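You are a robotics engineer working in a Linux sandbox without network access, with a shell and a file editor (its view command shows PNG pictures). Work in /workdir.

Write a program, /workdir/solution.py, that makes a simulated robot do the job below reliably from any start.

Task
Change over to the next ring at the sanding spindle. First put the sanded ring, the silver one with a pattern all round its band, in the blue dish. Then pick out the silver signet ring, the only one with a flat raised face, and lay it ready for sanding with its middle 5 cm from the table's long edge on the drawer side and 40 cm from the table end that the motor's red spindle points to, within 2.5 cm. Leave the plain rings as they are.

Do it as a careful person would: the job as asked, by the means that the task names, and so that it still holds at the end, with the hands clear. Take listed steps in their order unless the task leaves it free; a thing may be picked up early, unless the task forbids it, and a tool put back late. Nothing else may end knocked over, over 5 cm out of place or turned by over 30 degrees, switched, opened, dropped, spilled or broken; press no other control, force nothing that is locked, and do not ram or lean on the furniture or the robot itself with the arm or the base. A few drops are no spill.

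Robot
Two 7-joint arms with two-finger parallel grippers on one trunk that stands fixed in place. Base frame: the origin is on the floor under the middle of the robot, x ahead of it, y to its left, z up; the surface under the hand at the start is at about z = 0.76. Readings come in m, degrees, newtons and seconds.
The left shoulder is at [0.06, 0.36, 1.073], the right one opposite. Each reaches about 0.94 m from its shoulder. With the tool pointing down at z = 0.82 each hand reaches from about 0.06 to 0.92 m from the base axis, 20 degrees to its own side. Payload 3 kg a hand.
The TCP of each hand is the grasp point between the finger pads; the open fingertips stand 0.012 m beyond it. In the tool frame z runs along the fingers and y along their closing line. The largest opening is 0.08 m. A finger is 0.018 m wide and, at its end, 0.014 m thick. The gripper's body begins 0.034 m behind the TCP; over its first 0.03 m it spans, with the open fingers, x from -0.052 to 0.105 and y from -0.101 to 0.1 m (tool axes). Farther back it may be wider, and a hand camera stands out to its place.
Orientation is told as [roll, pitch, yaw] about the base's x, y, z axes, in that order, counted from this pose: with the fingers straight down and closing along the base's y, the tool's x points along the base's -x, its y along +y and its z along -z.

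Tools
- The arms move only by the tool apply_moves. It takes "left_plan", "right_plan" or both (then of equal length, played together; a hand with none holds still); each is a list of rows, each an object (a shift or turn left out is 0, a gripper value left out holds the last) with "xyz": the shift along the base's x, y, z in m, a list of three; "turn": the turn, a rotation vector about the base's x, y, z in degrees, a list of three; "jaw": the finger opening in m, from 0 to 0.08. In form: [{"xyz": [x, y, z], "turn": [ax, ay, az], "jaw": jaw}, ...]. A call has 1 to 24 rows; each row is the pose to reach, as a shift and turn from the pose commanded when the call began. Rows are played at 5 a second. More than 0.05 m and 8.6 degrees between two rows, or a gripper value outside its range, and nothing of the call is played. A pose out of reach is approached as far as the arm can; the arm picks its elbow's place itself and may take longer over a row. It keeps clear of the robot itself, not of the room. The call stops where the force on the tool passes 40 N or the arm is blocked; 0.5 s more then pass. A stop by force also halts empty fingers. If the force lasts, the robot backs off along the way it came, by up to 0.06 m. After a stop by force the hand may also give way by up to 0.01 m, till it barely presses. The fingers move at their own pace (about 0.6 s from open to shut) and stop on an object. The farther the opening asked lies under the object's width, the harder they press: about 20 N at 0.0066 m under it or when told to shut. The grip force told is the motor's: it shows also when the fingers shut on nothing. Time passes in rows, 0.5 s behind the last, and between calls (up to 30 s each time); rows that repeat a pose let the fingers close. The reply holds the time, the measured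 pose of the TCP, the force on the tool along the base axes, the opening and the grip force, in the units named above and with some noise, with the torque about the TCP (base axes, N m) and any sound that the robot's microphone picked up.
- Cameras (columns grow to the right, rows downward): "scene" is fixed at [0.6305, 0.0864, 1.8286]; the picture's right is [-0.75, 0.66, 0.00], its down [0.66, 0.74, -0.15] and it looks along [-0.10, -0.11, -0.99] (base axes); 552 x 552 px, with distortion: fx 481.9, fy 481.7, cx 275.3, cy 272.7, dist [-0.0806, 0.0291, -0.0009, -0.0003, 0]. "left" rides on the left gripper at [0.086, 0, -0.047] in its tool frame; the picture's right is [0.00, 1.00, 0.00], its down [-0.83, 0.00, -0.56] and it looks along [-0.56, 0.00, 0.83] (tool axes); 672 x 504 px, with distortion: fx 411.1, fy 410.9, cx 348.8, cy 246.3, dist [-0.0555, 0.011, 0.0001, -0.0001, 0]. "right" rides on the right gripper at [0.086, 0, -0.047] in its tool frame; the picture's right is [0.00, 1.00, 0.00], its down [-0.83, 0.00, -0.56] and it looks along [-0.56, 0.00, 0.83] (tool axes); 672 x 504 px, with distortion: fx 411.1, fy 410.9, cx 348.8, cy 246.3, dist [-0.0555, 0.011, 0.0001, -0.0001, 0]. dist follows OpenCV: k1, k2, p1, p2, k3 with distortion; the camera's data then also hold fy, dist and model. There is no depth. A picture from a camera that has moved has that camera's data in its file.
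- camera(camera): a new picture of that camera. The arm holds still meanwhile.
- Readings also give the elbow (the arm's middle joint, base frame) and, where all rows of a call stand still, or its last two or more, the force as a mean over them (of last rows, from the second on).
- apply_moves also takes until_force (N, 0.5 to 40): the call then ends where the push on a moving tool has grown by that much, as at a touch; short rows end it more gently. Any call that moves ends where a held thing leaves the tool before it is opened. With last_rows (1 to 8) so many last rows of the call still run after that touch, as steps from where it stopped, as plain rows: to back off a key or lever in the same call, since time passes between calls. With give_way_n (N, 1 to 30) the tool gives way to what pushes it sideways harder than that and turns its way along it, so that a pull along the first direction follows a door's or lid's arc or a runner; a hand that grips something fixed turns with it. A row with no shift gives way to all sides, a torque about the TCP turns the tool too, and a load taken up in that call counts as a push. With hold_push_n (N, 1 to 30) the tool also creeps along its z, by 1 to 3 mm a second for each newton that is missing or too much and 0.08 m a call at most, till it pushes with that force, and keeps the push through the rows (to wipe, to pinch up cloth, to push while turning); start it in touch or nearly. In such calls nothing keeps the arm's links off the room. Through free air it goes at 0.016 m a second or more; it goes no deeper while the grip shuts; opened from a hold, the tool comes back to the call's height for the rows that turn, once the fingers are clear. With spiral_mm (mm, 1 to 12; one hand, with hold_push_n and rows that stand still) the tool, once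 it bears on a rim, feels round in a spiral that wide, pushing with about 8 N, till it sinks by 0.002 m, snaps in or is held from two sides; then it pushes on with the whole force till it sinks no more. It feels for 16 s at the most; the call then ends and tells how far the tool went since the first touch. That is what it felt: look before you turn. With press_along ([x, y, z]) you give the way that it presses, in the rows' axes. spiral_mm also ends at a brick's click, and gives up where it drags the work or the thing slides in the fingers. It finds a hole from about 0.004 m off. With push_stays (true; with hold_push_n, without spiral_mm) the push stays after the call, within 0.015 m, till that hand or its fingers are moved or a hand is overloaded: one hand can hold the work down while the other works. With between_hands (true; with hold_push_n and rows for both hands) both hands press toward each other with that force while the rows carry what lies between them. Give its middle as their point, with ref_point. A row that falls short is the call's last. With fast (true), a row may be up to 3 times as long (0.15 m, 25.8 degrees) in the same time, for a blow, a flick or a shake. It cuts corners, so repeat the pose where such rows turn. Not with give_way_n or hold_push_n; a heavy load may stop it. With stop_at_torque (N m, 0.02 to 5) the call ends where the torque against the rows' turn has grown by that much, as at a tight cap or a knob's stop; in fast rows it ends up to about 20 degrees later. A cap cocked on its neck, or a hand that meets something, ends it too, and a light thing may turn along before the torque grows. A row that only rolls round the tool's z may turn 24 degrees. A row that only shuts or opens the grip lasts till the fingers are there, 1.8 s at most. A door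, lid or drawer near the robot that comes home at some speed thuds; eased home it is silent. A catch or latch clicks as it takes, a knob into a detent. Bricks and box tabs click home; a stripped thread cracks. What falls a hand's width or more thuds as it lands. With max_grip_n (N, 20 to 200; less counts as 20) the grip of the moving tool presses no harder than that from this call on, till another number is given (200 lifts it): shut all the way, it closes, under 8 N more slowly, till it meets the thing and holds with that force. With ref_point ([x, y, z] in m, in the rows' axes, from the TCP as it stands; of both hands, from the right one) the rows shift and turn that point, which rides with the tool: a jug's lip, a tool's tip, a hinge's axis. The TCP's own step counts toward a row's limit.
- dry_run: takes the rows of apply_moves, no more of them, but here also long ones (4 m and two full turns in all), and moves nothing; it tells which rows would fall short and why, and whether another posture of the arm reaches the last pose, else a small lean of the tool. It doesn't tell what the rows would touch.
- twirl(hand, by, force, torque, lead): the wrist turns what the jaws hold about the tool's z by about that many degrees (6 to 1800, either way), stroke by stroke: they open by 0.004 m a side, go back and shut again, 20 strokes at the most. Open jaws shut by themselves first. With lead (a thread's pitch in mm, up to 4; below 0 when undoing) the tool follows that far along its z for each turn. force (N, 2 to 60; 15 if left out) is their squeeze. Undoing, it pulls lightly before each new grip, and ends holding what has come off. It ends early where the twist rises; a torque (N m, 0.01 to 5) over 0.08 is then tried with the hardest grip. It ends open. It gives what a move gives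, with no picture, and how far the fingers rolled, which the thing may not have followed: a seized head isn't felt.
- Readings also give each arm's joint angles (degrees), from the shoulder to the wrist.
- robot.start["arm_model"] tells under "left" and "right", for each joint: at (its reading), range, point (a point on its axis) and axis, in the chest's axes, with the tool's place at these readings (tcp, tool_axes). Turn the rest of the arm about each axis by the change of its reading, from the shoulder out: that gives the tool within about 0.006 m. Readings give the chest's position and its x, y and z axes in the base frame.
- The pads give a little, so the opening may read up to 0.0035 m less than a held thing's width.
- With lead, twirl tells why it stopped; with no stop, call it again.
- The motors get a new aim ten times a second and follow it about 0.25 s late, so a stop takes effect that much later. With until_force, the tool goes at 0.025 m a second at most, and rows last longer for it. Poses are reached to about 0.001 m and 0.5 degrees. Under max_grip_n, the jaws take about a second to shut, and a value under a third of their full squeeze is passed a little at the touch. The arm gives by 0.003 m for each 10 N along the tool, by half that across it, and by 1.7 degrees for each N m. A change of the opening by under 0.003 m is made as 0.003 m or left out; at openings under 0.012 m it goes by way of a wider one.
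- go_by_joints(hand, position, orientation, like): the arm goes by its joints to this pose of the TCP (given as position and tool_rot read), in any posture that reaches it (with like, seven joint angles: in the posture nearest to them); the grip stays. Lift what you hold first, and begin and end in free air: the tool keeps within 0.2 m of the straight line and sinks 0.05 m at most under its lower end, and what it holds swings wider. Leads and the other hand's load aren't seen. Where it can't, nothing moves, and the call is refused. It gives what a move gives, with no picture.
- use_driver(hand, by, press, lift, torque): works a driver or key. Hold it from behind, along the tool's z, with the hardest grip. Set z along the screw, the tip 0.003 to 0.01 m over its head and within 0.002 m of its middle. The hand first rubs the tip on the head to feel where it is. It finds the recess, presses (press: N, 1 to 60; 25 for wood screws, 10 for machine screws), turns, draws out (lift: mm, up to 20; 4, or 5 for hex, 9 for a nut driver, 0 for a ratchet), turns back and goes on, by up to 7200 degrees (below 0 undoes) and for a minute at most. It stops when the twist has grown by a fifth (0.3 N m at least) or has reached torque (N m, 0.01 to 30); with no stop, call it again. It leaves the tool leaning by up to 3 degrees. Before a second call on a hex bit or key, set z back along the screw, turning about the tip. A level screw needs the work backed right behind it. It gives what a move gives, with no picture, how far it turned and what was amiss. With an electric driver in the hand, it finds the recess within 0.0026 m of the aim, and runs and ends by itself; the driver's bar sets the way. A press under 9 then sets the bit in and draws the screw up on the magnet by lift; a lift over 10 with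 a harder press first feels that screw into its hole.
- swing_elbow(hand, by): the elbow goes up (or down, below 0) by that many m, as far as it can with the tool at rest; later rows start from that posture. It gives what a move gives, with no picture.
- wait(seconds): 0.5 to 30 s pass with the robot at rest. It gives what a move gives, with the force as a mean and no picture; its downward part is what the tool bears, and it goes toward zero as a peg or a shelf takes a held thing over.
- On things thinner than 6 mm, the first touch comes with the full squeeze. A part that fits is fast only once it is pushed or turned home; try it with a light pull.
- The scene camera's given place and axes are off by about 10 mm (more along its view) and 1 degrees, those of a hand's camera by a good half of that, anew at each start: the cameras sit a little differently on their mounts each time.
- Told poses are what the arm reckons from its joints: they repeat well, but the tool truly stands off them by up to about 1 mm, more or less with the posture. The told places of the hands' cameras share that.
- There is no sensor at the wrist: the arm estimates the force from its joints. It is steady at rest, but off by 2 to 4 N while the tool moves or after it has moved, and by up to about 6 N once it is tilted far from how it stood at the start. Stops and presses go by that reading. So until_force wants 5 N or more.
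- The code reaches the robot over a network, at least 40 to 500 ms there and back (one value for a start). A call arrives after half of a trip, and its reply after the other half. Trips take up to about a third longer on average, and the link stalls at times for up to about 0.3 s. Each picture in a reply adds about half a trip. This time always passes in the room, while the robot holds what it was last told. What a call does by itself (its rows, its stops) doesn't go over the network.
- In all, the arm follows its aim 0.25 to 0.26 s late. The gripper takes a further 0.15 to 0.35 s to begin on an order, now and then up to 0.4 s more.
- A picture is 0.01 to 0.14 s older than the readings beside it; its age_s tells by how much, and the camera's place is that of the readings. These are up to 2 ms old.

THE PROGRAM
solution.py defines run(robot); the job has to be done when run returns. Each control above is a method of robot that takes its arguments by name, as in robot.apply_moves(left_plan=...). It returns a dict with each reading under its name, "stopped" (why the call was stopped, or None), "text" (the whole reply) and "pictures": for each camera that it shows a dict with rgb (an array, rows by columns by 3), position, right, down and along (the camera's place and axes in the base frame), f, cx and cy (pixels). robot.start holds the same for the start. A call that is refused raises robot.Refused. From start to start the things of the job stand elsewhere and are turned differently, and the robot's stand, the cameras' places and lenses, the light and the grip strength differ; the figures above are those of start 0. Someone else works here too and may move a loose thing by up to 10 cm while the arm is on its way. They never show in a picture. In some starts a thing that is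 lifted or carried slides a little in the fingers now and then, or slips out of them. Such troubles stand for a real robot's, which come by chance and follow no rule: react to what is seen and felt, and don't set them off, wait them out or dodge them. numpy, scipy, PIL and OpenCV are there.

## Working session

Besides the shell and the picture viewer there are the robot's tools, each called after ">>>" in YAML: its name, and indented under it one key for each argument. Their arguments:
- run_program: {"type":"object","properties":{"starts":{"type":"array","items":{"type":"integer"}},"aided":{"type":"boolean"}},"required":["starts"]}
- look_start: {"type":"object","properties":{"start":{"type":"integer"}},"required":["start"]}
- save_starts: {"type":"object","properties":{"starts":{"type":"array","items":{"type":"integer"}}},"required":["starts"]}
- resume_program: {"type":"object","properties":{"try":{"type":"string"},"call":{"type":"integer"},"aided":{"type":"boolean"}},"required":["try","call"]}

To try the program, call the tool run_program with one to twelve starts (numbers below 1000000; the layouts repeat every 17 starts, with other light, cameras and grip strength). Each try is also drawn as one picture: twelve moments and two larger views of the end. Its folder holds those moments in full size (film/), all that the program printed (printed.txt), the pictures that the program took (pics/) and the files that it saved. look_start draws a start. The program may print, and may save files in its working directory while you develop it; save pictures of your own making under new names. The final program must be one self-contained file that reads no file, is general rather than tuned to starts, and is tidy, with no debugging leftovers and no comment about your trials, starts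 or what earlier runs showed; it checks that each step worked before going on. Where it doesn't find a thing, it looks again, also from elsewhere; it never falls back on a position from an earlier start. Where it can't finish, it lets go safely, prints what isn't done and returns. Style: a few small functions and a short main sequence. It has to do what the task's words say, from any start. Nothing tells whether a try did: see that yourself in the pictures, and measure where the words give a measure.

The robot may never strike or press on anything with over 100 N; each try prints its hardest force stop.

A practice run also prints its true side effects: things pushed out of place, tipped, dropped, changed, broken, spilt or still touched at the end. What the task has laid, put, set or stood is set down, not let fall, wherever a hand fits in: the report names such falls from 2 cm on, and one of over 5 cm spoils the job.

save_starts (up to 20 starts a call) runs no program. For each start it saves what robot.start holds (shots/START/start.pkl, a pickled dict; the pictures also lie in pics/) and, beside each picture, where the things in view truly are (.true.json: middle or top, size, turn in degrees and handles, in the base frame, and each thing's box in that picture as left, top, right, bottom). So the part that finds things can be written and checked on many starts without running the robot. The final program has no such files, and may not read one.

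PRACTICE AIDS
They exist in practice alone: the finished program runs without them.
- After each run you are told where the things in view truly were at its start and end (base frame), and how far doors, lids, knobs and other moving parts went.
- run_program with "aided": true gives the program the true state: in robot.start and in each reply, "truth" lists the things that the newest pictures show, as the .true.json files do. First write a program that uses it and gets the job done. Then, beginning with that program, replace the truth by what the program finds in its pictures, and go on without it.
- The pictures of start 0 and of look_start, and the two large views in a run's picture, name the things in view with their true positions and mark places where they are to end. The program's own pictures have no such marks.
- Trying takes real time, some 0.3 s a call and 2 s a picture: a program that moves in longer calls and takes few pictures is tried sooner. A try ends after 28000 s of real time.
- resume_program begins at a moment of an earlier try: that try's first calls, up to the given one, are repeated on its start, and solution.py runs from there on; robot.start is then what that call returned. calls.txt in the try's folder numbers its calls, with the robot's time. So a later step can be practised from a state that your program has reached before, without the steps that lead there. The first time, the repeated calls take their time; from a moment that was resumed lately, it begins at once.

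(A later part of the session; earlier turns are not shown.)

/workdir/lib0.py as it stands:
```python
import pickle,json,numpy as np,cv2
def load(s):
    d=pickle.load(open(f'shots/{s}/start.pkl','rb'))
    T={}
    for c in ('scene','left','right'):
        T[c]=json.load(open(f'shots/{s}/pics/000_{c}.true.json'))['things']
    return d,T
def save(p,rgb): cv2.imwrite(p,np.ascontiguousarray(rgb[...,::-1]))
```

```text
truly, at the start (base frame, m): large patterned polished silver ring middle [0.385, 0.2, 0.767], turned 44.0 degrees; dish for sanded rings middle [0.7, -0.185, 0.769], turned -169.0 degrees; mid-size cast silver signet ring middle [0.647, -0.001, 0.769], turned -140.0 degrees; newspaper before the tray top [0.34, 0.2, 0.762], turned -90.0 degrees; sanding spindle middle [0.411, 0.368, 0.845], turned to 0.0 degrees (shut 0.0, open 360.0); kitchen scale middle [0.44, -0.16, 0.769], turned -94.0 degrees; dust tray middle [0.479, 0.329, 0.783], turned -87.0 degrees; lower newspaper sheet middle [0.492, 0.29, 0.76], its own corners [[0.295, 0.441, 0.76], [0.319, 0.112, 0.76], [0.688, 0.139, 0.761], [0.664, 0.469, 0.761]], 100% lying open; red polishing mop middle [0.585, 0.194, 0.769], turned -90.0 degrees; upper newspaper sheet middle [0.49, 0.268, 0.761], its own corners [[0.293, 0.435, 0.761], [0.302, 0.091, 0.765], [0.687, 0.1, 0.764], [0.678, 0.445, 0.766]], 100% lying open; large wide plain cast silver ring middle [0.652, -0.033, 0.769], turned -73.0 degrees; small narrow plain cast silver ring middle [0.453, 0.196, 0.765], turned -90.0 degrees; paint brush middle [0.415, 0.005, 0.768], turned 6.0 degrees; casting dish middle [0.665, 0.0, 0.769], turned -86.0 degrees; small narrow plain cast silver ring middle [0.646, 0.032, 0.768], turned 153.0 degrees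; small narrow plain cast silver ring middle [0.352, 0.292, 0.764], turned -90.0 degrees
truly, at the end (base frame, m): large patterned polished silver ring middle [0.385, 0.2, 0.767], turned 44.0 degrees; dish for sanded rings middle [0.7, -0.185, 0.769], turned -169.0 degrees; mid-size cast silver signet ring middle [0.647, -0.001, 0.769], turned -140.0 degrees; newspaper before the tray top [0.34, 0.2, 0.762], turned -90.0 degrees; small narrow plain cast silver ring middle [0.646, 0.032, 0.768], turned 153.0 degrees; casting dish middle [0.665, 0.0, 0.769], turned -86.0 degrees; large wide plain cast silver ring middle [0.652, -0.033, 0.769], turned -73.0 degrees; red polishing mop middle [0.585, 0.194, 0.769], turned -90.0 degrees; paint brush middle [0.415, 0.005, 0.768], turned 6.0 degrees; mid-size wide plain polished silver ring middle [0.405, 0.159, 0.772], turned -167.0 degrees; upper newspaper sheet middle [0.49, 0.268, 0.761], its own corners [[0.293, 0.435, 0.761], [0.302, 0.091, 0.765], [0.687, 0.1, 0.764], [0.678, 0.445, 0.766]], 100% lying open; kitchen scale middle [0.44, -0.16, 0.769], turned -94.0 degrees; lower newspaper sheet middle [0.492, 0.29, 0.76], its own corners [[0.295, 0.441, 0.76], [0.319, 0.112, 0.76], [0.688, 0.139, 0.761], [0.664, 0.469, 0.761]], 100% lying open; dust tray middle [0.479, 0.329, 0.783], turned -87.0 degrees; sanding spindle middle [0.411, 0.368, 0.845], turned to 0.0 degrees (shut 0.0, open 360.0); kitchen scale tare button middle [0.35, -0.209, 0.779], slid to -0.0 (shut 0.0, open 0.002)
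truly, parts that move: sanding spindle turns from 0 (shut) to 360 (open) degrees: 0 at the start, 0 to 0 on the way, 0 at the end; pliers handle turns from 0 (shut) to 35 (open) degrees: 0 at the start, 0 to 0 on the way, 0 at the end; kitchen scale tare button slides from 0 (shut) to 2 (open) mm: -0 at the start, -0 to -0 on the way, -0 at the end

start 9: the program ran to its end; ended at 29 s after 25 calls; force stops 0; side effects: none; picture: runs/005_start9/film.png
truly, at the start (base frame, m): large patterned polished silver ring middle [0.607, 0.074, 0.767], turned -42.0 degrees; dish for sanded rings middle [0.817, -0.283, 0.769], turned -40.0 degrees; mid-size cast silver signet ring middle [0.747, -0.101, 0.769], turned -140.0 degrees; newspaper before the tray top [0.44, 0.1, 0.762], turned -90.0 degrees; sanding spindle middle [0.511, 0.268, 0.845], turned to 0.0 degrees (shut 0.0, open 360.0); brown wire scrap middle [0.495, 0.207, 0.765], turned -90.0 degrees; small narrow plain cast silver ring middle [0.452, 0.192, 0.764], turned -90.0 degrees; mid-size wide plain polished silver ring middle [0.505, 0.059, 0.772], turned -167.0 degrees; small narrow plain cast silver ring middle [0.553, 0.096, 0.765], turned -90.0 degrees; dust tray middle [0.579, 0.229, 0.783], turned -87.0 degrees; wire scrap middle [0.5, 0.249, 0.765], turned -90.0 degrees; upper newspaper sheet middle [0.59, 0.168, 0.761], its own corners [[0.393, 0.335, 0.761], [0.402, -0.009, 0.765], [0.787, 0.0, 0.764], [0.778, 0.345, 0.766]], 100% lying open; mid-size wide plain polished silver ring middle [0.506, 0.047, 0.766], turned 147.0 degrees; lower newspaper sheet middle [0.592, 0.19, 0.76], its own corners [[0.395, 0.341, 0.76], [0.419, 0.012, 0.76], [0.788, 0.039, 0.761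], [0.764, 0.369, 0.761]], 100% lying open; brown wire scrap middle [0.593, 0.109, 0.762], turned -90.0 degrees; mid-size wide plain cast silver ring middle [0.532, 0.037, 0.765], turned -90.0 degrees
truly, at the end (base frame, m): large patterned polished silver ring middle [0.607, 0.074, 0.767], turned -42.0 degrees; dish for sanded rings middle [0.817, -0.283, 0.769], turned -40.0 degrees; mid-size cast silver signet ring middle [0.747, -0.101, 0.769], turned -140.0 degrees; newspaper before the tray top [0.44, 0.1, 0.762], turned -90.0 degrees; small narrow plain cast silver ring middle [0.746, -0.068, 0.768], turned 153.0 degrees; casting dish middle [0.765, -0.1, 0.769], turned -86.0 degrees; large wide plain cast silver ring middle [0.752, -0.133, 0.769], turned -73.0 degrees; red polishing mop middle [0.685, 0.094, 0.769], turned -90.0 degrees; paint brush middle [0.515, -0.095, 0.768], turned 6.0 degrees; brown wire scrap middle [0.593, 0.109, 0.762], turned -90.0 degrees; mid-size wide plain cast silver ring middle [0.532, 0.037, 0.765], turned -90.0 degrees; small narrow plain cast silver ring middle [0.553, 0.096, 0.765], turned -90.0 degrees; mid-size wide plain polished silver ring middle [0.506, 0.047, 0.766], turned 147.0 degrees; mid-size wide plain polished silver ring middle [0.505, 0.059, 0.772], turned -167.0 degrees; upper newspaper sheet middle [0.59, 0.168, 0.761], its own corners [[0.393, 0.335, 0.761], [0.402, -0.009, 0.765], [0.787, 0.0, 0.764], [0.778, 0.345, 0.766]], 100% lying open; kitchen scale middle [0.54, -0.26, 0.769], turned -94.0 degrees
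truly, parts that move: sanding spindle turns from 0 (shut) to 360 (open) degrees: 0 at the start, 0 to 0 on the way, 0 at the end; kitchen scale tare button slides from 0 (shut) to 2 (open) mm: -0 at the start, -0 to -0 on the way, -0 at the end

start 10: the program ran to its end; ended at 31 s after 25 calls; force stops 0; side effects: none; picture: runs/005_start10/film.png
truly, at the start (base frame, m): large patterned polished silver ring middle [0.51, 0.129, 0.767], turned -117.0 degrees; dish for sanded rings middle [0.707, -0.257, 0.769], turned 98.0 degrees; mid-size cast silver signet ring middle [0.647, -0.051, 0.769], turned -140.0 degrees; newspaper before the tray top [0.34, 0.15, 0.762], turned -90.0 degrees; red polishing mop middle [0.585, 0.144, 0.769], turned -90.0 degrees; kitchen scale middle [0.44, -0.21, 0.769], turned -94.0 degrees; large wide plain cast silver ring middle [0.652, -0.083, 0.769], turned -73.0 degrees; upper newspaper sheet middle [0.49, 0.218, 0.761], its own corners [[0.293, 0.385, 0.761], [0.302, 0.041, 0.765], [0.687, 0.05, 0.764], [0.678, 0.395, 0.766]], 100% lying open; small narrow plain cast silver ring middle [0.646, -0.018, 0.768], turned 153.0 degrees; lower newspaper sheet middle [0.492, 0.24, 0.76], its own corners [[0.295, 0.391, 0.76], [0.32, 0.062, 0.76], [0.688, 0.089, 0.761], [0.664, 0.418, 0.761]], 100% lying open; sanding spindle middle [0.411, 0.318, 0.845], turned to 0.0 degrees (shut 0.0, open 360.0); dust tray middle [0.479, 0.279, 0.783], turned -87.0 degrees; small narrow plain cast silver ring middle [0.453, 0.146, 0.765], turned -90.0 degrees; casting dish middle [0.665, -0.05, 0.769], turned -86.0 degrees; mid-size wide plain cast silver ring middle [0.432, 0.087, 0.765], turned -90.0 degrees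; mid-size wide plain polished silver ring middle [0.405, 0.109, 0.772], turned -167.0 degrees
truly, at the end (base frame, m): dish for sanded rings middle [0.707, -0.257, 0.769], turned 98.0 degrees; mid-size cast silver signet ring middle [0.647, -0.051, 0.769], turned -140.0 degrees; newspaper before the tray top [0.34, 0.15, 0.762], turned -90.0 degrees; small narrow plain cast silver ring middle [0.646, -0.018, 0.768], turned 153.0 degrees; casting dish middle [0.665, -0.05, 0.769], turned -86.0 degrees; large wide plain cast silver ring middle [0.652, -0.083, 0.769], turned -73.0 degrees; red polishing mop middle [0.585, 0.144, 0.769], turned -90.0 degrees; paint brush middle [0.415, -0.045, 0.768], turned 6.0 degrees; upper newspaper sheet middle [0.49, 0.218, 0.761], its own corners [[0.293, 0.385, 0.761], [0.302, 0.041, 0.765], [0.687, 0.05, 0.764], [0.678, 0.395, 0.766]], 100% lying open; kitchen scale middle [0.44, -0.21, 0.769], turned -94.0 degrees; lower newspaper sheet middle [0.492, 0.24, 0.76], its own corners [[0.295, 0.391, 0.76], [0.32, 0.062, 0.76], [0.688, 0.089, 0.761], [0.664, 0.418, 0.761]], 100% lying open; dust tray middle [0.479, 0.279, 0.783], turned -87.0 degrees; kitchen scale tare button middle [0.35, -0.259, 0.779], slid to -0.0 (shut 0.0, open 0.002); sanding drum middle [0.368, 0.679, 0.77], turned -90.0 degrees; small narrow plain cast silver ring middle [0.352, 0.242, 0.764], turned -90.0 degrees; felt wheel middle [0.423, 0.677, 0.766], turned -90.0 degrees
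truly, parts that move: sanding spindle turns from 0 (shut) to 360 (open) degrees: 0 at the start, 0 to 0 on the way, 0 at the end; pliers handle turns from 0 (shut) to 35 (open) degrees: 0 at the start, 0 to 0 on the way, 0 at the end; kitchen scale tare button slides from 0 (shut) to 2 (open) mm: -0 at the start, -0 to -0 on the way, -0 at the end

start 12: the program ran to its end; ended at 29 s after 25 calls; force stops 0; side effects: none; picture: runs/005_start12/film.png
truly, at the start (base frame, m): large patterned polished silver ring middle [0.52, 0.2, 0.767], turned -90.0 degrees; dish for sanded rings middle [0.813, -0.182, 0.769], turned 74.0 degrees; mid-size cast silver signet ring middle [0.747, -0.001, 0.769], turned -140.0 degrees; newspaper before the tray top [0.44, 0.2, 0.762], turned -90.0 degrees; sanding spindle middle [0.511, 0.368, 0.845], turned to 0.0 degrees (shut 0.0, open 360.0); kitchen scale middle [0.54, -0.16, 0.769], turned -94.0 degrees; dust tray middle [0.579, 0.329, 0.783], turned -87.0 degrees; small narrow plain cast silver ring middle [0.553, 0.196, 0.765], turned -90.0 degrees; upper newspaper sheet middle [0.59, 0.268, 0.761], its own corners [[0.393, 0.435, 0.761], [0.402, 0.091, 0.765], [0.787, 0.1, 0.764], [0.778, 0.445, 0.766]], 100% lying open; brown wire scrap middle [0.495, 0.307, 0.765], turned -90.0 degrees; lower newspaper sheet middle [0.592, 0.29, 0.76], its own corners [[0.395, 0.441, 0.76], [0.42, 0.112, 0.76], [0.788, 0.139, 0.761], [0.764, 0.468, 0.761]], 100% lying open; brown wire scrap middle [0.593, 0.209, 0.762], turned -90.0 degrees; mid-size wide plain polished silver ring middle [0.505, 0.157, 0.772], turned -168.0 degrees; wire scrap middle [0.5, 0.348, 0.765], turned -90.0 degrees; small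 narrow plain cast silver ring middle [0.452, 0.292, 0.764], turned -90.0 degrees; mid-size wide plain polished silver ring middle [0.506, 0.143, 0.766], turned 148.0 degrees
truly, at the end (base frame, m): large patterned polished silver ring middle [0.52, 0.2, 0.767], turned -90.0 degrees; dish for sanded rings middle [0.813, -0.182, 0.769], turned 74.0 degrees; mid-size cast silver signet ring middle [0.747, -0.001, 0.769], turned -140.0 degrees; newspaper before the tray top [0.44, 0.2, 0.762], turned -90.0 degrees; small narrow plain cast silver ring middle [0.746, 0.032, 0.768], turned 153.0 degrees; casting dish middle [0.765, 0.0, 0.769], turned -86.0 degrees; large wide plain cast silver ring middle [0.752, -0.033, 0.769], turned -73.0 degrees; red polishing mop middle [0.685, 0.194, 0.769], turned -90.0 degrees; paint brush middle [0.515, 0.005, 0.768], turned 6.0 degrees; brown wire scrap middle [0.593, 0.209, 0.762], turned -90.0 degrees; mid-size wide plain cast silver ring middle [0.532, 0.137, 0.765], turned -90.0 degrees; small narrow plain cast silver ring middle [0.553, 0.196, 0.765], turned -90.0 degrees; mid-size wide plain polished silver ring middle [0.506, 0.143, 0.766], turned 148.0 degrees; mid-size wide plain polished silver ring middle [0.505, 0.157, 0.772], turned -168.0 degrees; kitchen scale middle [0.54, -0.16, 0.769], turned -94.0 degrees; upper newspaper sheet middle [0.59, 0.268, 0.761], its own corners [[0.393, 0.435, 0.761], [0.402, 0.091, 0.765], [0.787, 0.1, 0.764], [0.778, 0.445, 0.766]], 100% lying open
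truly, parts that move: sanding spindle turns from 0 (shut) to 360 (open) degrees: 0 at the start, 0 to 0 on the way, 0 at the end; kitchen scale tare button slides from 0 (shut) to 2 (open) mm: -0 at the start, -0 to -0 on the way, -0 at the end
SHORT [0.747  0.0347 0.8282] [90. 25.] [0.7437 0.0243 0.8311] [0.2, 16.4, 100.6] None [30.2, 79.0, 11.0, 25.1, -26.0, 83.6, -62.9]

start 15: the program ran to its end; ended at 30 s after 25 calls; force stops 0; side effects: none; picture: runs/005_start15/film.png
truly, at the start (base frame, m): large patterned polished silver ring middle [0.524, 0.147, 0.767], turned -162.0 degrees; dish for sanded rings middle [0.677, -0.23, 0.769], turned 48.0 degrees; mid-size cast silver signet ring middle [0.647, -0.051, 0.769], turned -140.0 degrees; newspaper before the tray top [0.34, 0.15, 0.762], turned -90.0 degrees; sanding spindle middle [0.411, 0.318, 0.845], turned to 0.0 degrees (shut 0.0, open 360.0); kitchen scale middle [0.44, -0.21, 0.769], turned -94.0 degrees; dust tray middle [0.479, 0.279, 0.783], turned -87.0 degrees; large wide plain cast silver ring middle [0.652, -0.083, 0.769], turned -73.0 degrees; paint brush middle [0.415, -0.045, 0.768], turned 6.0 degrees; lower newspaper sheet middle [0.492, 0.24, 0.76], its own corners [[0.295, 0.391, 0.76], [0.32, 0.062, 0.76], [0.688, 0.089, 0.761], [0.664, 0.418, 0.761]], 100% lying open; upper newspaper sheet middle [0.49, 0.218, 0.761], its own corners [[0.293, 0.385, 0.761], [0.302, 0.041, 0.765], [0.687, 0.05, 0.764], [0.678, 0.395, 0.766]], 100% lying open; red polishing mop middle [0.585, 0.144, 0.769], turned -90.0 degrees; casting dish middle [0.665, -0.05, 0.769], turned -86.0 degrees; small narrow plain cast silver ring middle [0.646, -0.018, 0.768], turned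 153.0 degrees; brown wire scrap middle [0.493, 0.159, 0.762], turned -90.0 degrees; small narrow plain cast silver ring middle [0.453, 0.146, 0.765], turned -90.0 degrees
truly, at the end (base frame, m): large patterned polished silver ring middle [0.524, 0.147, 0.767], turned -162.0 degrees; dish for sanded rings middle [0.677, -0.23, 0.769], turned 48.0 degrees; mid-size cast silver signet ring middle [0.647, -0.051, 0.769], turned -140.0 degrees; newspaper before the tray top [0.34, 0.15, 0.762], turned -90.0 degrees; small narrow plain cast silver ring middle [0.646, -0.018, 0.768], turned 153.0 degrees; casting dish middle [0.665, -0.05, 0.769], turned -86.0 degrees; large wide plain cast silver ring middle [0.652, -0.083, 0.769], turned -73.0 degrees; red polishing mop middle [0.585, 0.144, 0.769], turned -90.0 degrees; paint brush middle [0.415, -0.045, 0.768], turned 6.0 degrees; brown wire scrap middle [0.493, 0.159, 0.762], turned -90.0 degrees; mid-size wide plain cast silver ring middle [0.432, 0.087, 0.765], turned -90.0 degrees; small narrow plain cast silver ring middle [0.453, 0.146, 0.765], turned -90.0 degrees; mid-size wide plain polished silver ring middle [0.406, 0.097, 0.766], turned 147.0 degrees; mid-size wide plain polished silver ring middle [0.405, 0.109, 0.772], turned -167.0 degrees; upper newspaper sheet middle [0.49, 0.218, 0.761], its own corners [[0.293, 0.385, 0.761], [0.302, 0.041, 0.765], [0.687, 0.05, 0.764], [0.678, 0.395, 0.766]], 100% lying open; kitchen scale middle [0.44, -0.21, 0.769], turned -94.0 degrees
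truly, parts that move: sanding spindle turns from 0 (shut) to 360 (open) degrees: 0 at the start, 0 to 0 on the way, 0 at the end; kitchen scale tare button slides from 0 (shut) to 2 (open) mm: -0 at the start, -0 to -0 on the way, -0 at the end
```

```bash
cd /workdir; cat > core.py <<'E'
import cv2
import numpy as np
from scipy.optimize import least_squares, minimize
from scipy.spatial.transform import Rotation

TABLE_Z = 0.761


class View:
    """One picture of the hand camera, with the correction of the camera's mount applied."""

    def __init__(self, picture, mount=np.zeros(6)):
        self.picture = picture
        self.rgb = np.asarray(picture["rgb"])
        self.grey = cv2.cvtColor(self.rgb, cv2.COLOR_RGB2GRAY).astype(np.float32)
        self.focal = np.array([picture["f"], picture.get("fy", picture["f"])])
        self.middle = np.array([picture["cx"], picture["cy"]])
        self.dist = np.array(picture.get("dist", np.zeros(5)), float)
        self.remount(mount)

    def remount(self, mount):
        told = Rotation.from_matrix(np.array([self.picture[k] for k in ("right", "down", "along")]).T)
        self.place = np.array(self.picture["position"]) + told.apply(mount[:3])
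        self.axes = (told * Rotation.from_rotvec(mount[3:])).as_matrix()

    def project(self, points):
        local = (points - self.place) @ self.axes
        flat = np.clip(local[..., :2] / np.maximum(local[..., 2:], 1e-3), -2, 2)
        r2 = (flat ** 2).sum(-1, keepdims=True)
        return flat * (1 + self.dist[0] * r2 + self.dist[1] * r2 ** 2) * self.focal + self.middle

    def on_plane(self, pixels, z):
        bent = (np.asarray(pixels, float) - self.middle) / self.focal
        flat = bent
        for _ in range(5):
            r2 = (flat ** 2).sum(-1, keepdims=True)
            flat = bent / (1 + self.dist[0] * r2 + self.dist[1] * r2 ** 2)
        rays = np.concatenate([flat, np.ones_like(flat[..., :1])], -1) @ self.axes.T
        return self.place + rays * (z - self.place[2]) / np.minimum(rays[..., 2:], -1e-3)

    def sample(self, image, points):
        pixels = self.project(points).astype(np.float32)
        flat = pixels.reshape(-1, pixels.shape[-2], 2)
        values = cv2.remap(image, flat, None, cv2.INTER_LINEAR, borderMode=cv2.BORDER_CONSTANT)
        return values.reshape(pixels.shape[:-1] + image.shape[2:])


def plane_grid(low, high, z, step):
    x, y = np.meshgrid(np.arange(low[0], high[0], step), np.arange(low[1], high[1], step), indexing="ij")
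    return np.stack([x, y, np.full_like(x, z)], -1)


def calibrate(views, centre):
    """The mount correction under which the print on the table lines up in all views."""
    step = 0.0007
    grid = plane_grid(centre[:2] - 0.2, centre[:2] + 0.2, TABLE_Z, step)
    sift, found = cv2.SIFT_create(3000), []
    for view in views:
        keys, codes = sift.detectAndCompute(view.sample(view.grey, grid).astype(np.uint8), None)
        places = grid[0, 0] + np.array([(k.pt[1], k.pt[0], 0) for k in keys]) * step
        found.append((places, view.project(places), codes))
    pairs = []
    for a in range(len(views)):
        for b in range(a):
            matches = cv2.BFMatcher().knnMatch(found[a][2], found[b][2], k=2)
            i, j = np.array([(m.queryIdx, m.trainIdx) for m, n in matches if m.distance < 0.75 * n.distance]).T
            _, good = cv2.estimateAffine2D(found[a][0][i, :2] * 1000, found[b][0][j, :2] * 1000, ransacReprojThreshold=1.2)
            good = np.flatnonzero(good)
            print(a,b,len(good),end='; ')
            good = good[:: 1 + len(good) // 120]
            if len(good) >= 12:
                pairs.append((a, b, found[a][1][i[good]], found[b][1][j[good]]))

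    def misfit(x):
        for view in views:
            view.remount(x[:6] * 1e-3)
        z = TABLE_Z + x[6] * 1e-3
        gaps = [(views[a].on_plane(pa, z) - views[b].on_plane(pb, z))[:, :2].ravel() for a, b, pa, pb in pairs]
        return np.concatenate(gaps + [x * 1e-5]) * 1e3

    fit = least_squares(misfit, np.zeros(7), loss="soft_l1", f_scale=0.5)
    print('\n',np.round(fit.x,1), np.median(np.abs(misfit(fit.x))).round(2))
    return fit.x[:6] * 1e-3
E
cat > t_cal.py <<'E'
from core import *
from lib0 import *
import glob,time
out={}
for d in sorted(glob.glob('runs/005_*')):
    S={t:(p,r) for t,p,r in pickle.load(open(d+'/shots.pkl','rb'))}
    T={t['name']:t for t in S['o2'][1]['truth']}
    o=np.array(T['newspaper before the tray']['top'])
    t=time.time()
    m=calibrate([View(S[k][0]) for k in ('o2','s0','s1','s2')],o+[0.1,-0.01,0])
    print(d,time.time()-t)
    m2=calibrate([View(S[k][0]) for k in ('o2','s0','s1','s2','r0','r1')],o+[0.1,-0.01,0])
    out[d]=m
pickle.dump(out,open('mounts.pkl','wb'))
E
python3 t_cal.py | grep -v '^1 0'; python3 t_cal.py | grep '^1 0' | head -3
```

```text
 [ 4.7 -1.9 10.7 -8.7  2.4 12.  -1.3] 0.1
runs/005_start0 0.8952052593231201
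 [ 4.7 -1.8 10.4 -8.2  2.3 11.8 -1.4] 0.11
 [-0.3 -0.8 -0.5  2.8 -2.9 -1.7 -0.6] 0.17
runs/005_start1 1.156548023223877
 [-0.3 -0.8 -1.1  2.4 -2.6 -3.4 -0.4] 0.14
 [ 3.4 -1.8 10.2  2.5 -2.5  7.1 -0.3] 0.23
runs/005_start10 1.3582439422607422
 [ 2.6 -2.1  9.8  0.5  0.7 -0.3  0.2] 0.2
 [-2.4  7.9 -5.2 -4.2  0.4 10.3 -0.9] 0.12
runs/005_start12 0.7615621089935303
 [-2.7  7.9 -5.  -4.3  1.1 10.5 -0.8] 0.11
 [ 3.  -3.4 -5.2 -4.1 -7.9  9.9 -0.6] 0.15
runs/005_start15 0.8380999565124512
 [ 2.6 -3.5 -5.3 -5.4 -6.   4.2 -0.4] 0.14
 [-0.1  3.6  4.1 -1.7  0.4 -9.3  0.9] 0.14
runs/005_start2 0.9020576477050781
 [-0.2  3.3  3.7 -2.3  0.5 -7.9  0.7] 0.14
 [-5.3  3.5 -0.9 -1.1  5.6  5.   0.1] 0.15
runs/005_start3 0.7351047992706299
 [-5.1  3.2 -0.3 -1.4  5.   6.2 -0.1] 0.15
 [-1.7  5.1 -9.   1.3 -5.7  2.2 -0.6] 0.15
runs/005_start4 0.7326078414916992
 [-1.9  5.4 -9.3  1.8 -5.  -0.3 -0.4] 0.14
 [ 1.3 -4.2  2.5 -1.1  5.8  2.1 -0. ] 0.1
runs/005_start5 1.093567132949829
 [ 1.3 -4.   2.6 -0.5  5.8  2.7 -0. ] 0.11
 [ -3.5  -3.2 -12.2 -13.8   7.7   0.3   0.4] 0.12
runs/005_start6 0.7702164649963379
 [ -3.1  -3.  -11.5 -13.1   6.2   6.9   0.3] 0.13
 [ -2.3  -3.3  -9.1  -8.5   6.8 -10.2   0.9] 0.11
runs/005_start8 1.0270535945892334
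 [-2.4 -3.2 -8.2 -7.8  6.9 -8.   0.6] 0.16
 [-2.  -1.6 -0.1 -4.6 -2.1  4.9 -0.2] 0.11
runs/005_start9 0.9236354827880859
 [-2.1 -1.8  0.3 -4.9 -1.9  5.9 -0.4] 0.13
1 0 90; 2 0 122; 2 1 373; 3 0 79; 3 1 123; 3 2 545; 
1 0 90; 2 0 122; 2 1 373; 3 0 79; 3 1 123; 3 2 545; 4 0 93; 4 1 273; 4 2 625; 4 3 500; 5 0 94; 5 1 429; 5 2 636; 5 3 271; 5 4 458; 
1 0 200; 2 0 257; 2 1 387; 3 0 159; 3 1 270; 3 2 488; 
```

```bash
cd /workdir; cat > devload.py <<'E'
import pickle,glob,numpy as np
M=pickle.load(open('mounts.pkl','rb'))
def runs():
    for d in sorted(glob.glob('runs/005_*'),key=lambda s:int(s.split('start')[1])):
        S={t:(p,r) for t,p,r in pickle.load(open(d+'/shots.pkl','rb'))}
        things={}
        for p,r in S.values():
            for t in r['truth']: things[(t['name'],tuple(np.round(t.get('centre',t.get('top')),2)))]=t
        yield d,S,M[d],list(things.values())
def named(T,s): return [t for t in T if s in t['name']]
E
python3 - <<'E'
from core import *
from lib0 import *
from devload import *
rows=[]
for d,S,m,T in runs():
    sig=np.array(named(T,'signet')[0]['centre']); pat=np.array(named(T,'patterned')[0]['centre'])
    row=[]
    for k in ('g0','g1','g2','g3'):
        v=View(S[k][0],m); row.append(v.sample(v.rgb,plane_grid(sig[:2]-[0.02,0.052],sig[:2]+[0.02,0.052],0.773,0.00033))[:120,:312])
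    for k in ('s0','s1','s2','r0','r1'):
        v=View(S[k][0],m); row.append(v.sample(v.rgb,plane_grid(pat[:2]-0.02,pat[:2]+0.02,0.774,0.00033))[:120,:120])
    rows.append(np.hstack(row))
save('viz/a.png',np.vstack(rows))
E
```

```text
(no output)
```

View /workdir/viz/a.png

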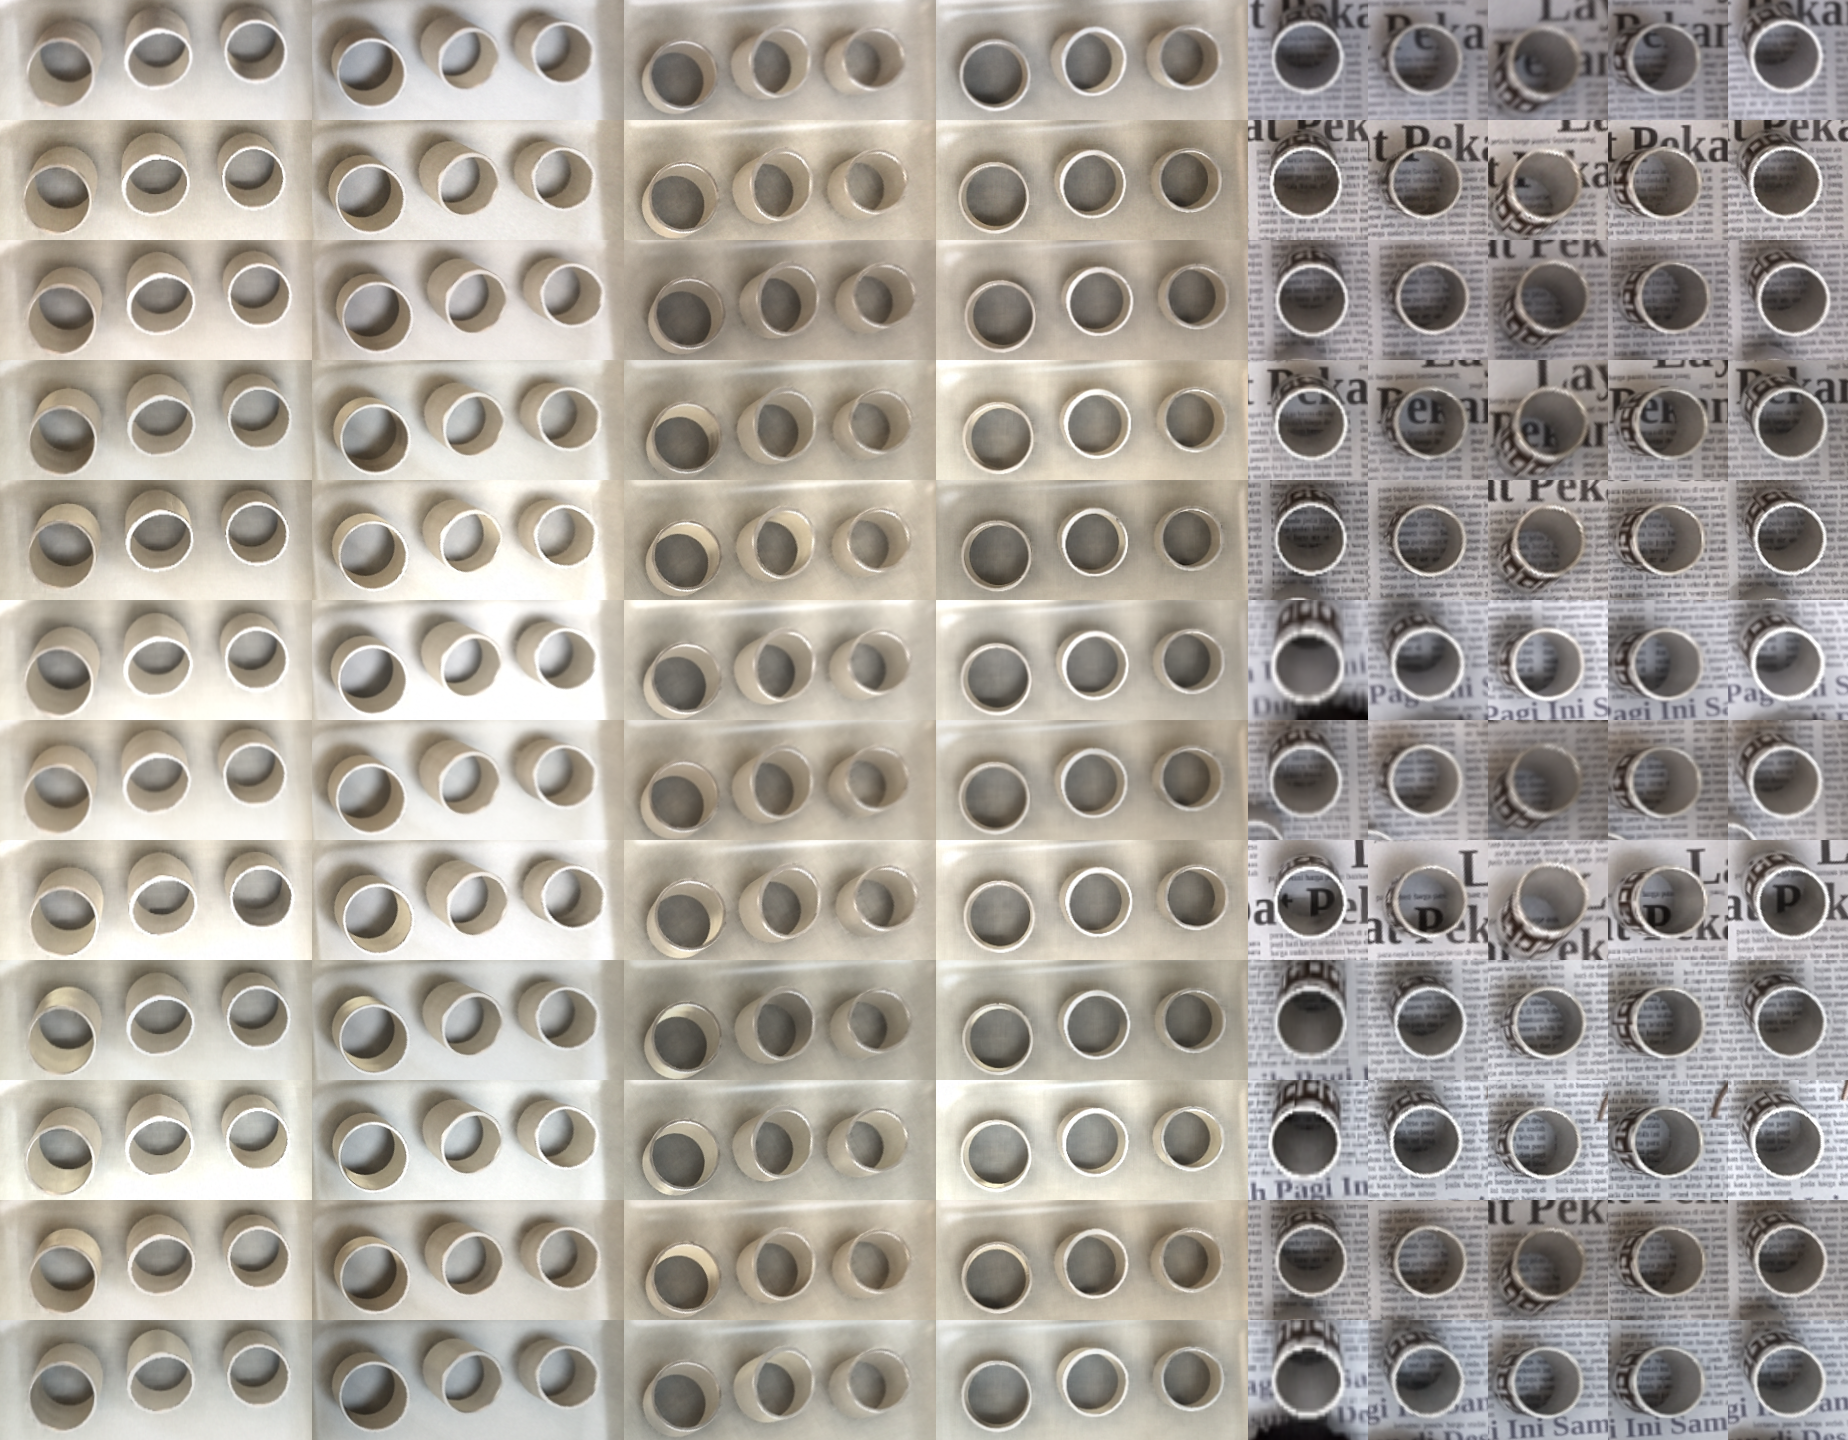

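```bash
cd /workdir; cat > rings.py <<'E'
from core import *
from scipy.ndimage import maximum_filter
from scipy.signal import fftconvolve
ANGLES = np.linspace(0, 2 * np.pi, 72, endpoint=False)
CIRCLE = np.stack([np.cos(ANGLES), np.sin(ANGLES), 0 * ANGLES], -1)

def rim_map(view, grid, step):
    image = cv2.GaussianBlur(np.log(view.sample(view.grey, grid) + 20), (0, 0), 0.0005 / step)
    xx, xy, yy = (cv2.Sobel(image, cv2.CV_32F, *order) / 4 for order in ((0, 2), (1, 1), (2, 0)))
    across = yy - xx - 2j * xy
    ridge = np.maximum(np.abs(across) - xx - yy, 0) / 2
    field = across / (np.abs(across) + 1e-6) * ridge / (ridge + 0.02)
    x, y = np.mgrid[-0.015:0.015:61j, -0.015:0.015:61j]
    best = 0
    for radius in (0.0095, 0.0103, 0.0111, 0.0119):
        band = np.exp(-0.5 * ((np.hypot(x, y) - radius) / 0.0005) ** 2)
        best = np.maximum(best, fftconvolve(field, band * np.exp(-2j * np.arctan2(y, x)) / band.sum(), "same").real)
    return best.astype(np.float32)

def candidates(views, centre, reach):
    step, level = 0.0005, TABLE_Z + 0.012
    grid = plane_grid(centre[:2] - reach - 0.03, centre[:2] + reach + 0.03, level, step)
    heights = TABLE_Z + np.arange(0.005, 0.034, 0.001)
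    space = np.stack([plane_grid(centre[:2] - reach, centre[:2] + reach, z, 0.001) for z in heights]).astype(np.float32)
    total, count = 0, 0
    for view in views:
        rims = cv2.dilate(rim_map(view, grid, step), np.ones((3, 3)))
        seen = view.sample(np.ones_like(view.grey), grid)
        seen = cv2.erode(seen, np.ones((41, 41)))
        through = view.place + (space - view.place) * (level - view.place[2]) / (space[..., 2:] - view.place[2])
        index = ((through - grid[0, 0])[..., 1::-1] / step).astype(np.float32).reshape(-1, space.shape[2], 2)
        total = total + cv2.remap(rims * seen, index, None, cv2.INTER_LINEAR)
        count = count + cv2.remap(seen, index, None, cv2.INTER_LINEAR)
    score = (total / np.maximum(count, 2)).reshape(space.shape[:3])
    best, layer = score.max(0), score.argmax(0)
    peaks = np.argwhere((best == maximum_filter(best, 21)) & (best > 0.15))
    return [(space[layer[i, j], i, j].astype(float), best[i, j]) for i, j in peaks]

def rim_points(shape, offset=0.0):
    centre, radius, slope = shape[:3], shape[3], shape[4:]
    points = CIRCLE * (radius + np.reshape(offset, (-1, 1, 1)))
    points[..., 2] = radius * CIRCLE[:, :2] @ slope
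    return centre + points

def rim_score(view, shape):
    inner, rim, outer = view.sample(view.soft, rim_points(shape, (-0.0012, 0, 0.0012)))
    return np.tanh((rim - (inner + outer) / 2 - np.abs(inner - outer) / 4) / 0.15).mean()

def fit_rim(views, centre):
    scale = np.array([1e-3, 1e-3, 1e-3, 5e-4, 0.1, 0.1])
    fits=[]
    for slope in ((0,0),(0.17,0),(-0.17,0),(0,0.17),(0,-0.17)):
        start = np.r_[centre, 0.0105, slope]
        fit = minimize(lambda x: -np.mean([rim_score(v, start + x * scale) for v in views]), np.zeros(6), method="Nelder-Mead",
                       options=dict(initial_simplex=np.r_[np.zeros((1, 6)), np.eye(6)], xatol=0.05, fatol=0.002))
        fits.append((-fit.fun, start + fit.x * scale))
    return max(fits, key=lambda f: f[0])

def pattern(views, shape):
    out=[]
    for view in views:
        toward = view.place - shape[:3]
        angles = np.arctan2(toward[1], toward[0]) + np.linspace(-0.9, 0.9, 48)
        depth = np.linspace(0.003, 0.007, 5)[:, None]
        wall = shape[:3] + np.stack(np.broadcast_arrays((shape[3] + 0.0006) * np.cos(angles), (shape[3] + 0.0006) * np.sin(angles), -depth), -1)
        strip = view.sample(view.soft, wall)
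        out.append(np.abs(strip - cv2.blur(strip, (13, 1))).mean())
    return out
E
cat > t_ring.py <<'E'
from rings import *
from devload import *
import time,sys
for d,S,m,T in runs():
    o=np.array(named(T,'before')[0]['top'])
    for keys,c,reach in ((('s0','s1','s2'),o+[0.1,-0.01,0],0.12),(('g0','g1','g3'),np.array(named(T,'signet')[0]['centre']),0.07)):
        if keys[0][0]!=sys.argv[1]: continue
        V=[View(S[k][0],m) for k in keys]
        for v in V: v.soft=cv2.GaussianBlur(np.log(v.grey+20),(0,0),0.7)
        t=time.time()
        C=candidates(V,c,reach)
        print(d,round(time.time()-t,1))
        for p,s in sorted(C,key=lambda c:-c[1]):
            f,sh=fit_rim(V,p)
            if f<0.25: print('    weak %.2f %.2f'%(s,f)); continue
            n=min(named(T,' ring'),key=lambda t:np.linalg.norm(np.array(t['centre'])-sh[:3]))
            e=(sh[:3]-np.r_[n['centre'][:2],n['foot_top_z'][1]])*1000
            print('    %.2f %.2f'%(s,f),n['name'].replace(' silver ring','')[:26].ljust(26),e.round(1),'r%.1f'%(sh[3]*1e3),'slope %.2f'%np.hypot(*sh[4:]),np.round(pattern(V,sh),2))
E
python3 t_ring.py g | head -30; python3 t_ring.py s | head -50
```

```text
runs/005_start0 0.4
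    0.58 0.77 large wide plain cast      [-0.4 -0.4 -1.4] r11.1 slope 0.03 [0.01 0.01 0.01]
    0.58 0.77 large wide plain cast      [-0.4 -0.4 -1.4] r11.1 slope 0.02 [0.01 0.01 0.01]
    0.54 0.80 small narrow plain cast    [-0.3  0.1 -1.4] r10.2 slope 0.00 [0.02 0.01 0.01]
    0.48 0.79 mid-size cast silver signe [ 0.4  0.4 -3.8] r10.6 slope 0.18 [0.02 0.01 0.01]
    0.26 0.29 large wide plain cast      [ 54.  -14.7   4.9] r11.5 slope 0.31 [0.01 0.02 0.01]
    weak 0.24 0.23
    0.24 0.33 small narrow plain cast    [54.3 21.6  6.1] r10.9 slope 0.31 [0.01 0.01 0.01]
    weak 0.24 0.22
    weak 0.22 0.05
    weak 0.20 0.10
    weak 0.17 0.05
    weak 0.17 0.10
    weak 0.17 0.02
    weak 0.16 0.03
    weak 0.15 0.01
runs/005_start1 0.3
    0.57 0.81 large wide plain cast      [ 0.6 -1.1  0.1] r11.1 slope 0.02 [0.01 0.01 0.01]
    0.54 0.87 small narrow plain cast    [ 0.9 -1.  -0. ] r10.1 slope 0.00 [0.01 0.01 0.01]
    0.48 0.84 mid-size cast silver signe [ 1.6 -0.4 -2.6] r10.6 slope 0.19 [0.01 0.01 0.02]
    0.26 0.34 large wide plain cast      [ 54.9 -15.9   6.3] r11.1 slope 0.34 [0.01 0.02 0.01]
    weak 0.24 0.14
    weak 0.24 0.24
    weak 0.22 -0.02
    weak 0.20 -0.01
    0.18 0.31 small narrow plain cast    [54.3 22.3  8. ] r9.4 slope 0.41 [0.02 0.01 0.02]
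    weak 0.18 0.04
    weak 0.17 -0.01
    weak 0.17 0.04
    weak 0.17 0.04
runs/005_start0 1.0
    0.66 0.83 large patterned polished   [-0.5 -0.5 -1.2] r11.5 slope 0.02 [0.1  0.07 0.12]
    0.66 0.83 large patterned polished   [-0.5 -0.5 -1.2] r11.5 slope 0.02 [0.09 0.07 0.12]
    0.65 0.74 small narrow plain cast    [-0.1 -0.2 -1.6] r9.9 slope 0.01 [0.01 0.01 0.01]
    0.59 0.79 mid-size wide plain cast   [-0.5 -0.9 -1. ] r10.9 slope 0.01 [0.03 0.02 0.01]
    0.46 0.61 mid-size wide plain polish [-0.2  0.2 -1.6] r10.8 slope 0.01 [0.04 0.02 0.01]
    0.44 0.48 small narrow plain cast    [-0.6 -0.5 -0.7] r10.0 slope 0.05 [0.03 0.02 0.02]
    weak 0.31 0.22
    weak 0.30 0.11
    weak 0.25 0.16
    weak 0.25 0.09
    weak 0.24 0.09
    weak 0.23 0.14
    weak 0.22 0.05
    weak 0.22 0.04
    weak 0.19 0.08
    weak 0.17 0.08
    weak 0.17 -0.01
    weak 0.17 -0.06
    weak 0.17 0.03
    weak 0.17 0.06
    weak 0.16 0.05
    weak 0.16 0.06
    weak 0.16 0.07
    weak 0.16 0.01
    weak 0.16 0.05
    weak 0.16 0.09
    weak 0.16 0.08
    weak 0.16 0.07
    weak 0.16 0.02
    weak 0.15 0.09
    weak 0.15 0.06
    weak 0.15 0.01
    weak 0.15 -0.00
runs/005_start1 1.1
    0.61 0.91 large patterned polished   [ 0.8 -0.8 -0.5] r11.5 slope 0.01 [0.11 0.1  0.15]
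    0.61 0.81 small narrow plain cast    [ 1.3 -0.6 -1. ] r10.0 slope 0.01 [0.02 0.02 0.01]
    0.53 0.91 mid-size wide plain cast   [ 0.7 -1.3 -0.3] r10.9 slope 0.01 [0.03 0.02 0.01]
    0.43 0.64 mid-size wide plain polish [ 1.  -1.  -0.8] r10.8 slope 0.03 [0.05 0.02 0.02]
    0.42 0.52 small narrow plain cast    [ 0.7 -1.   0.8] r10.1 slope 0.07 [0.05 0.03 0.01]
    0.34 0.37 mid-size wide plain polish [13.2 -6.1 17.8] r9.9 slope 0.02 [0.04 0.09 0.02]
    weak 0.28 0.25
    weak 0.25 0.13
    weak 0.24 0.03
    weak 0.24 0.14
    weak 0.23 0.17
    weak 0.23 0.08
    weak 0.22 0.18
    weak 0.21 0.14
    weak 0.20 0.08Exception ignored on flushing sys.stdout:
BrokenPipeError: [Errno 32] Broken pipe
```

```bash
cd /workdir; sed -i 's/best > 0.15/best > 0.3/' rings.py; (python3 t_ring.py g > g.txt &  python3 t_ring.py s > s.txt; wait); grep signe g.txt | uniq -w 40| cut -c1-90; echo; grep plain g.txt | awk '{for(i=1;i<=NF;i++) if($i=="slope") printf "%s(%s) ",$(i+1),$2}'; echo; grep patterned s.txt | uniq -w 40; grep plain s.txt | sed 's/.*slope//' | tr -d '[]' | awk '{a=$2;b=$3;c=$4; m=a+b+c; mx=a>b?a:b; mx=mx>c?mx:c; mn=a<b?a:b; mn=mn<c?mn:c; printf "%.2f ", m-mx-mn}'
python3 - <<'E'
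from core import *
from lib0 import *
from devload import *
d,S,m,T=list(runs())[4]
c=np.array(named(T,'casting')[0]['centre']); row=[]
for k,z in (('g3',0.778),('g3',0.764),('g0',0.764)):
    v=View(S[k][0],m); g=plane_grid(c[:2]-[0.06,0.07],c[:2]+[0.06,0.07],z,0.0002); im=v.sample(v.rgb,g)
    im=np.clip((im.astype(float)-90)*1.7,0,255).astype(np.uint8)
    im[::50,::10]=(255,0,0); im[::10,::50]=(255,0,0); row.append(im[:600,:660])
save('viz/a.png',np.hstack(row))
E
```

```text
    0.48 0.79 mid-size cast silver signe [ 0.4  0.4 -3.8] r10.6 slope 0.18 [0.02 0.01 0.01
    0.48 0.84 mid-size cast silver signe [ 1.6 -0.4 -2.6] r10.6 slope 0.19 [0.01 0.01 0.02
    0.51 0.84 mid-size cast silver signe [ 0.4  1.5 -1.5] r10.6 slope 0.21 [0.01 0.01 0.02
    0.48 0.82 mid-size cast silver signe [ 1.6  1.2 -2.4] r10.7 slope 0.19 [0.01 0.01 0.01
    0.48 0.78 mid-size cast silver signe [ 1.9  0.3 -2.3] r10.7 slope 0.20 [0.01 0.   0.01
    0.49 0.74 mid-size cast silver signe [ 1.1 -0.1 -2.6] r10.7 slope 0.20 [0.01 0.01 0.01
    0.46 0.74 mid-size cast silver signe [ 0.9  1.7 -1.2] r10.6 slope 0.18 [0.01 0.01 0.01
    0.49 0.84 mid-size cast silver signe [ 1.7  1.  -2.9] r10.7 slope 0.19 [0.01 0.01 0.01
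    0.47 0.70 mid-size cast silver signe [ 1.1  0.4 -1.6] r10.6 slope 0.18 [0.01 0.01 0.02
    0.49 0.83 mid-size cast silver signe [ 1.4  1.  -2.7] r10.6 slope 0.19 [0.01 0.01 0.01
    0.47 0.74 mid-size cast silver signe [ 1.   1.  -2.9] r10.6 slope 0.19 [0.01 0.01 0.01

0.03(0.77) 0.02(0.77) 0.00(0.80) 0.02(0.81) 0.00(0.87) 0.01(0.82) 0.00(0.82) 0.02(0.80) 0.02(0.82) 0.01(0.79) 0.01(0.79) 0.04(0.75) 0.01(0.78) 0.02(0.81) 0.00(0.78) 0.00(0.78) 0.02(0.78) 0.02(0.78) 0.01(0.75) 0.00(0.78) 0.03(0.76) 0.02(0.83) 0.02(0.83) 0.04(0.70) 0.01(0.63) 0.03(0.39) 0.04(0.65) 0.01(0.69) 0.02(0.83) 0.01(0.75) 
    0.66 0.83 large patterned polished   [-0.5 -0.5 -1.2] r11.5 slope 0.02 [0.1  0.07 0.12]
    0.61 0.91 large patterned polished   [ 0.8 -0.8 -0.5] r11.5 slope 0.01 [0.11 0.1  0.15]
    0.63 0.91 large patterned polished   [-1.   0.9  1.1] r11.5 slope 0.01 [0.1  0.07 0.14]
    0.61 0.90 large patterned polished   [0.8 0.5 0.3] r11.4 slope 0.02 [0.11 0.09 0.14]
    0.62 0.91 large patterned polished   [-0.3  0.4 -0.3] r11.4 slope 0.01 [0.1  0.08 0.16]
    0.70 0.93 large patterned polished   [ 1.  -0.5  0.3] r11.5 slope 0.01 [0.12 0.08 0.11]
    0.61 0.82 large patterned polished   [-0.  -1.2  0.3] r11.5 slope 0.01 [0.11 0.08 0.11]
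    0.58 0.86 large patterned polished   [0.1 0.2 1.3] r11.5 slope 0.02 [0.1  0.1  0.15]
    0.65 0.93 large patterned polished   [ 0.6  0.4 -0. ] r11.4 slope 0.01 [0.14 0.09 0.1 ]
    0.63 0.93 large patterned polished   [ 0.4 -1.2  0.1] r11.4 slope 0.03 [0.16 0.1  0.14]
    0.61 0.88 large patterned polished   [ 0.3  0.7 -0.7] r11.5 slope 0.01 [0.09 0.07 0.15]
    0.68 0.93 large patterned polished   [ 0.5 -0.2 -0.6] r11.5 slope 0.00 [0.11 0.12 0.14]
0.01 0.02 0.02 0.02 0.02 0.02 0.02 0.03 0.04 0.01 0.02 0.04 0.03 0.01 0.02 0.03 0.03 0.04 0.01 0.03 0.04 0.03 0.01 0.02 0.02 0.02 0.01 0.02 0.02 0.02 0.04 0.01 0.03 0.02 0.02 0.04 0.01 0.02 0.03 0.02 0.04 0.01 0.02 0.03 0.03 0.01 0.02 0.03 0.03 0.01 0.02 0.02 0.03 0.07 
```

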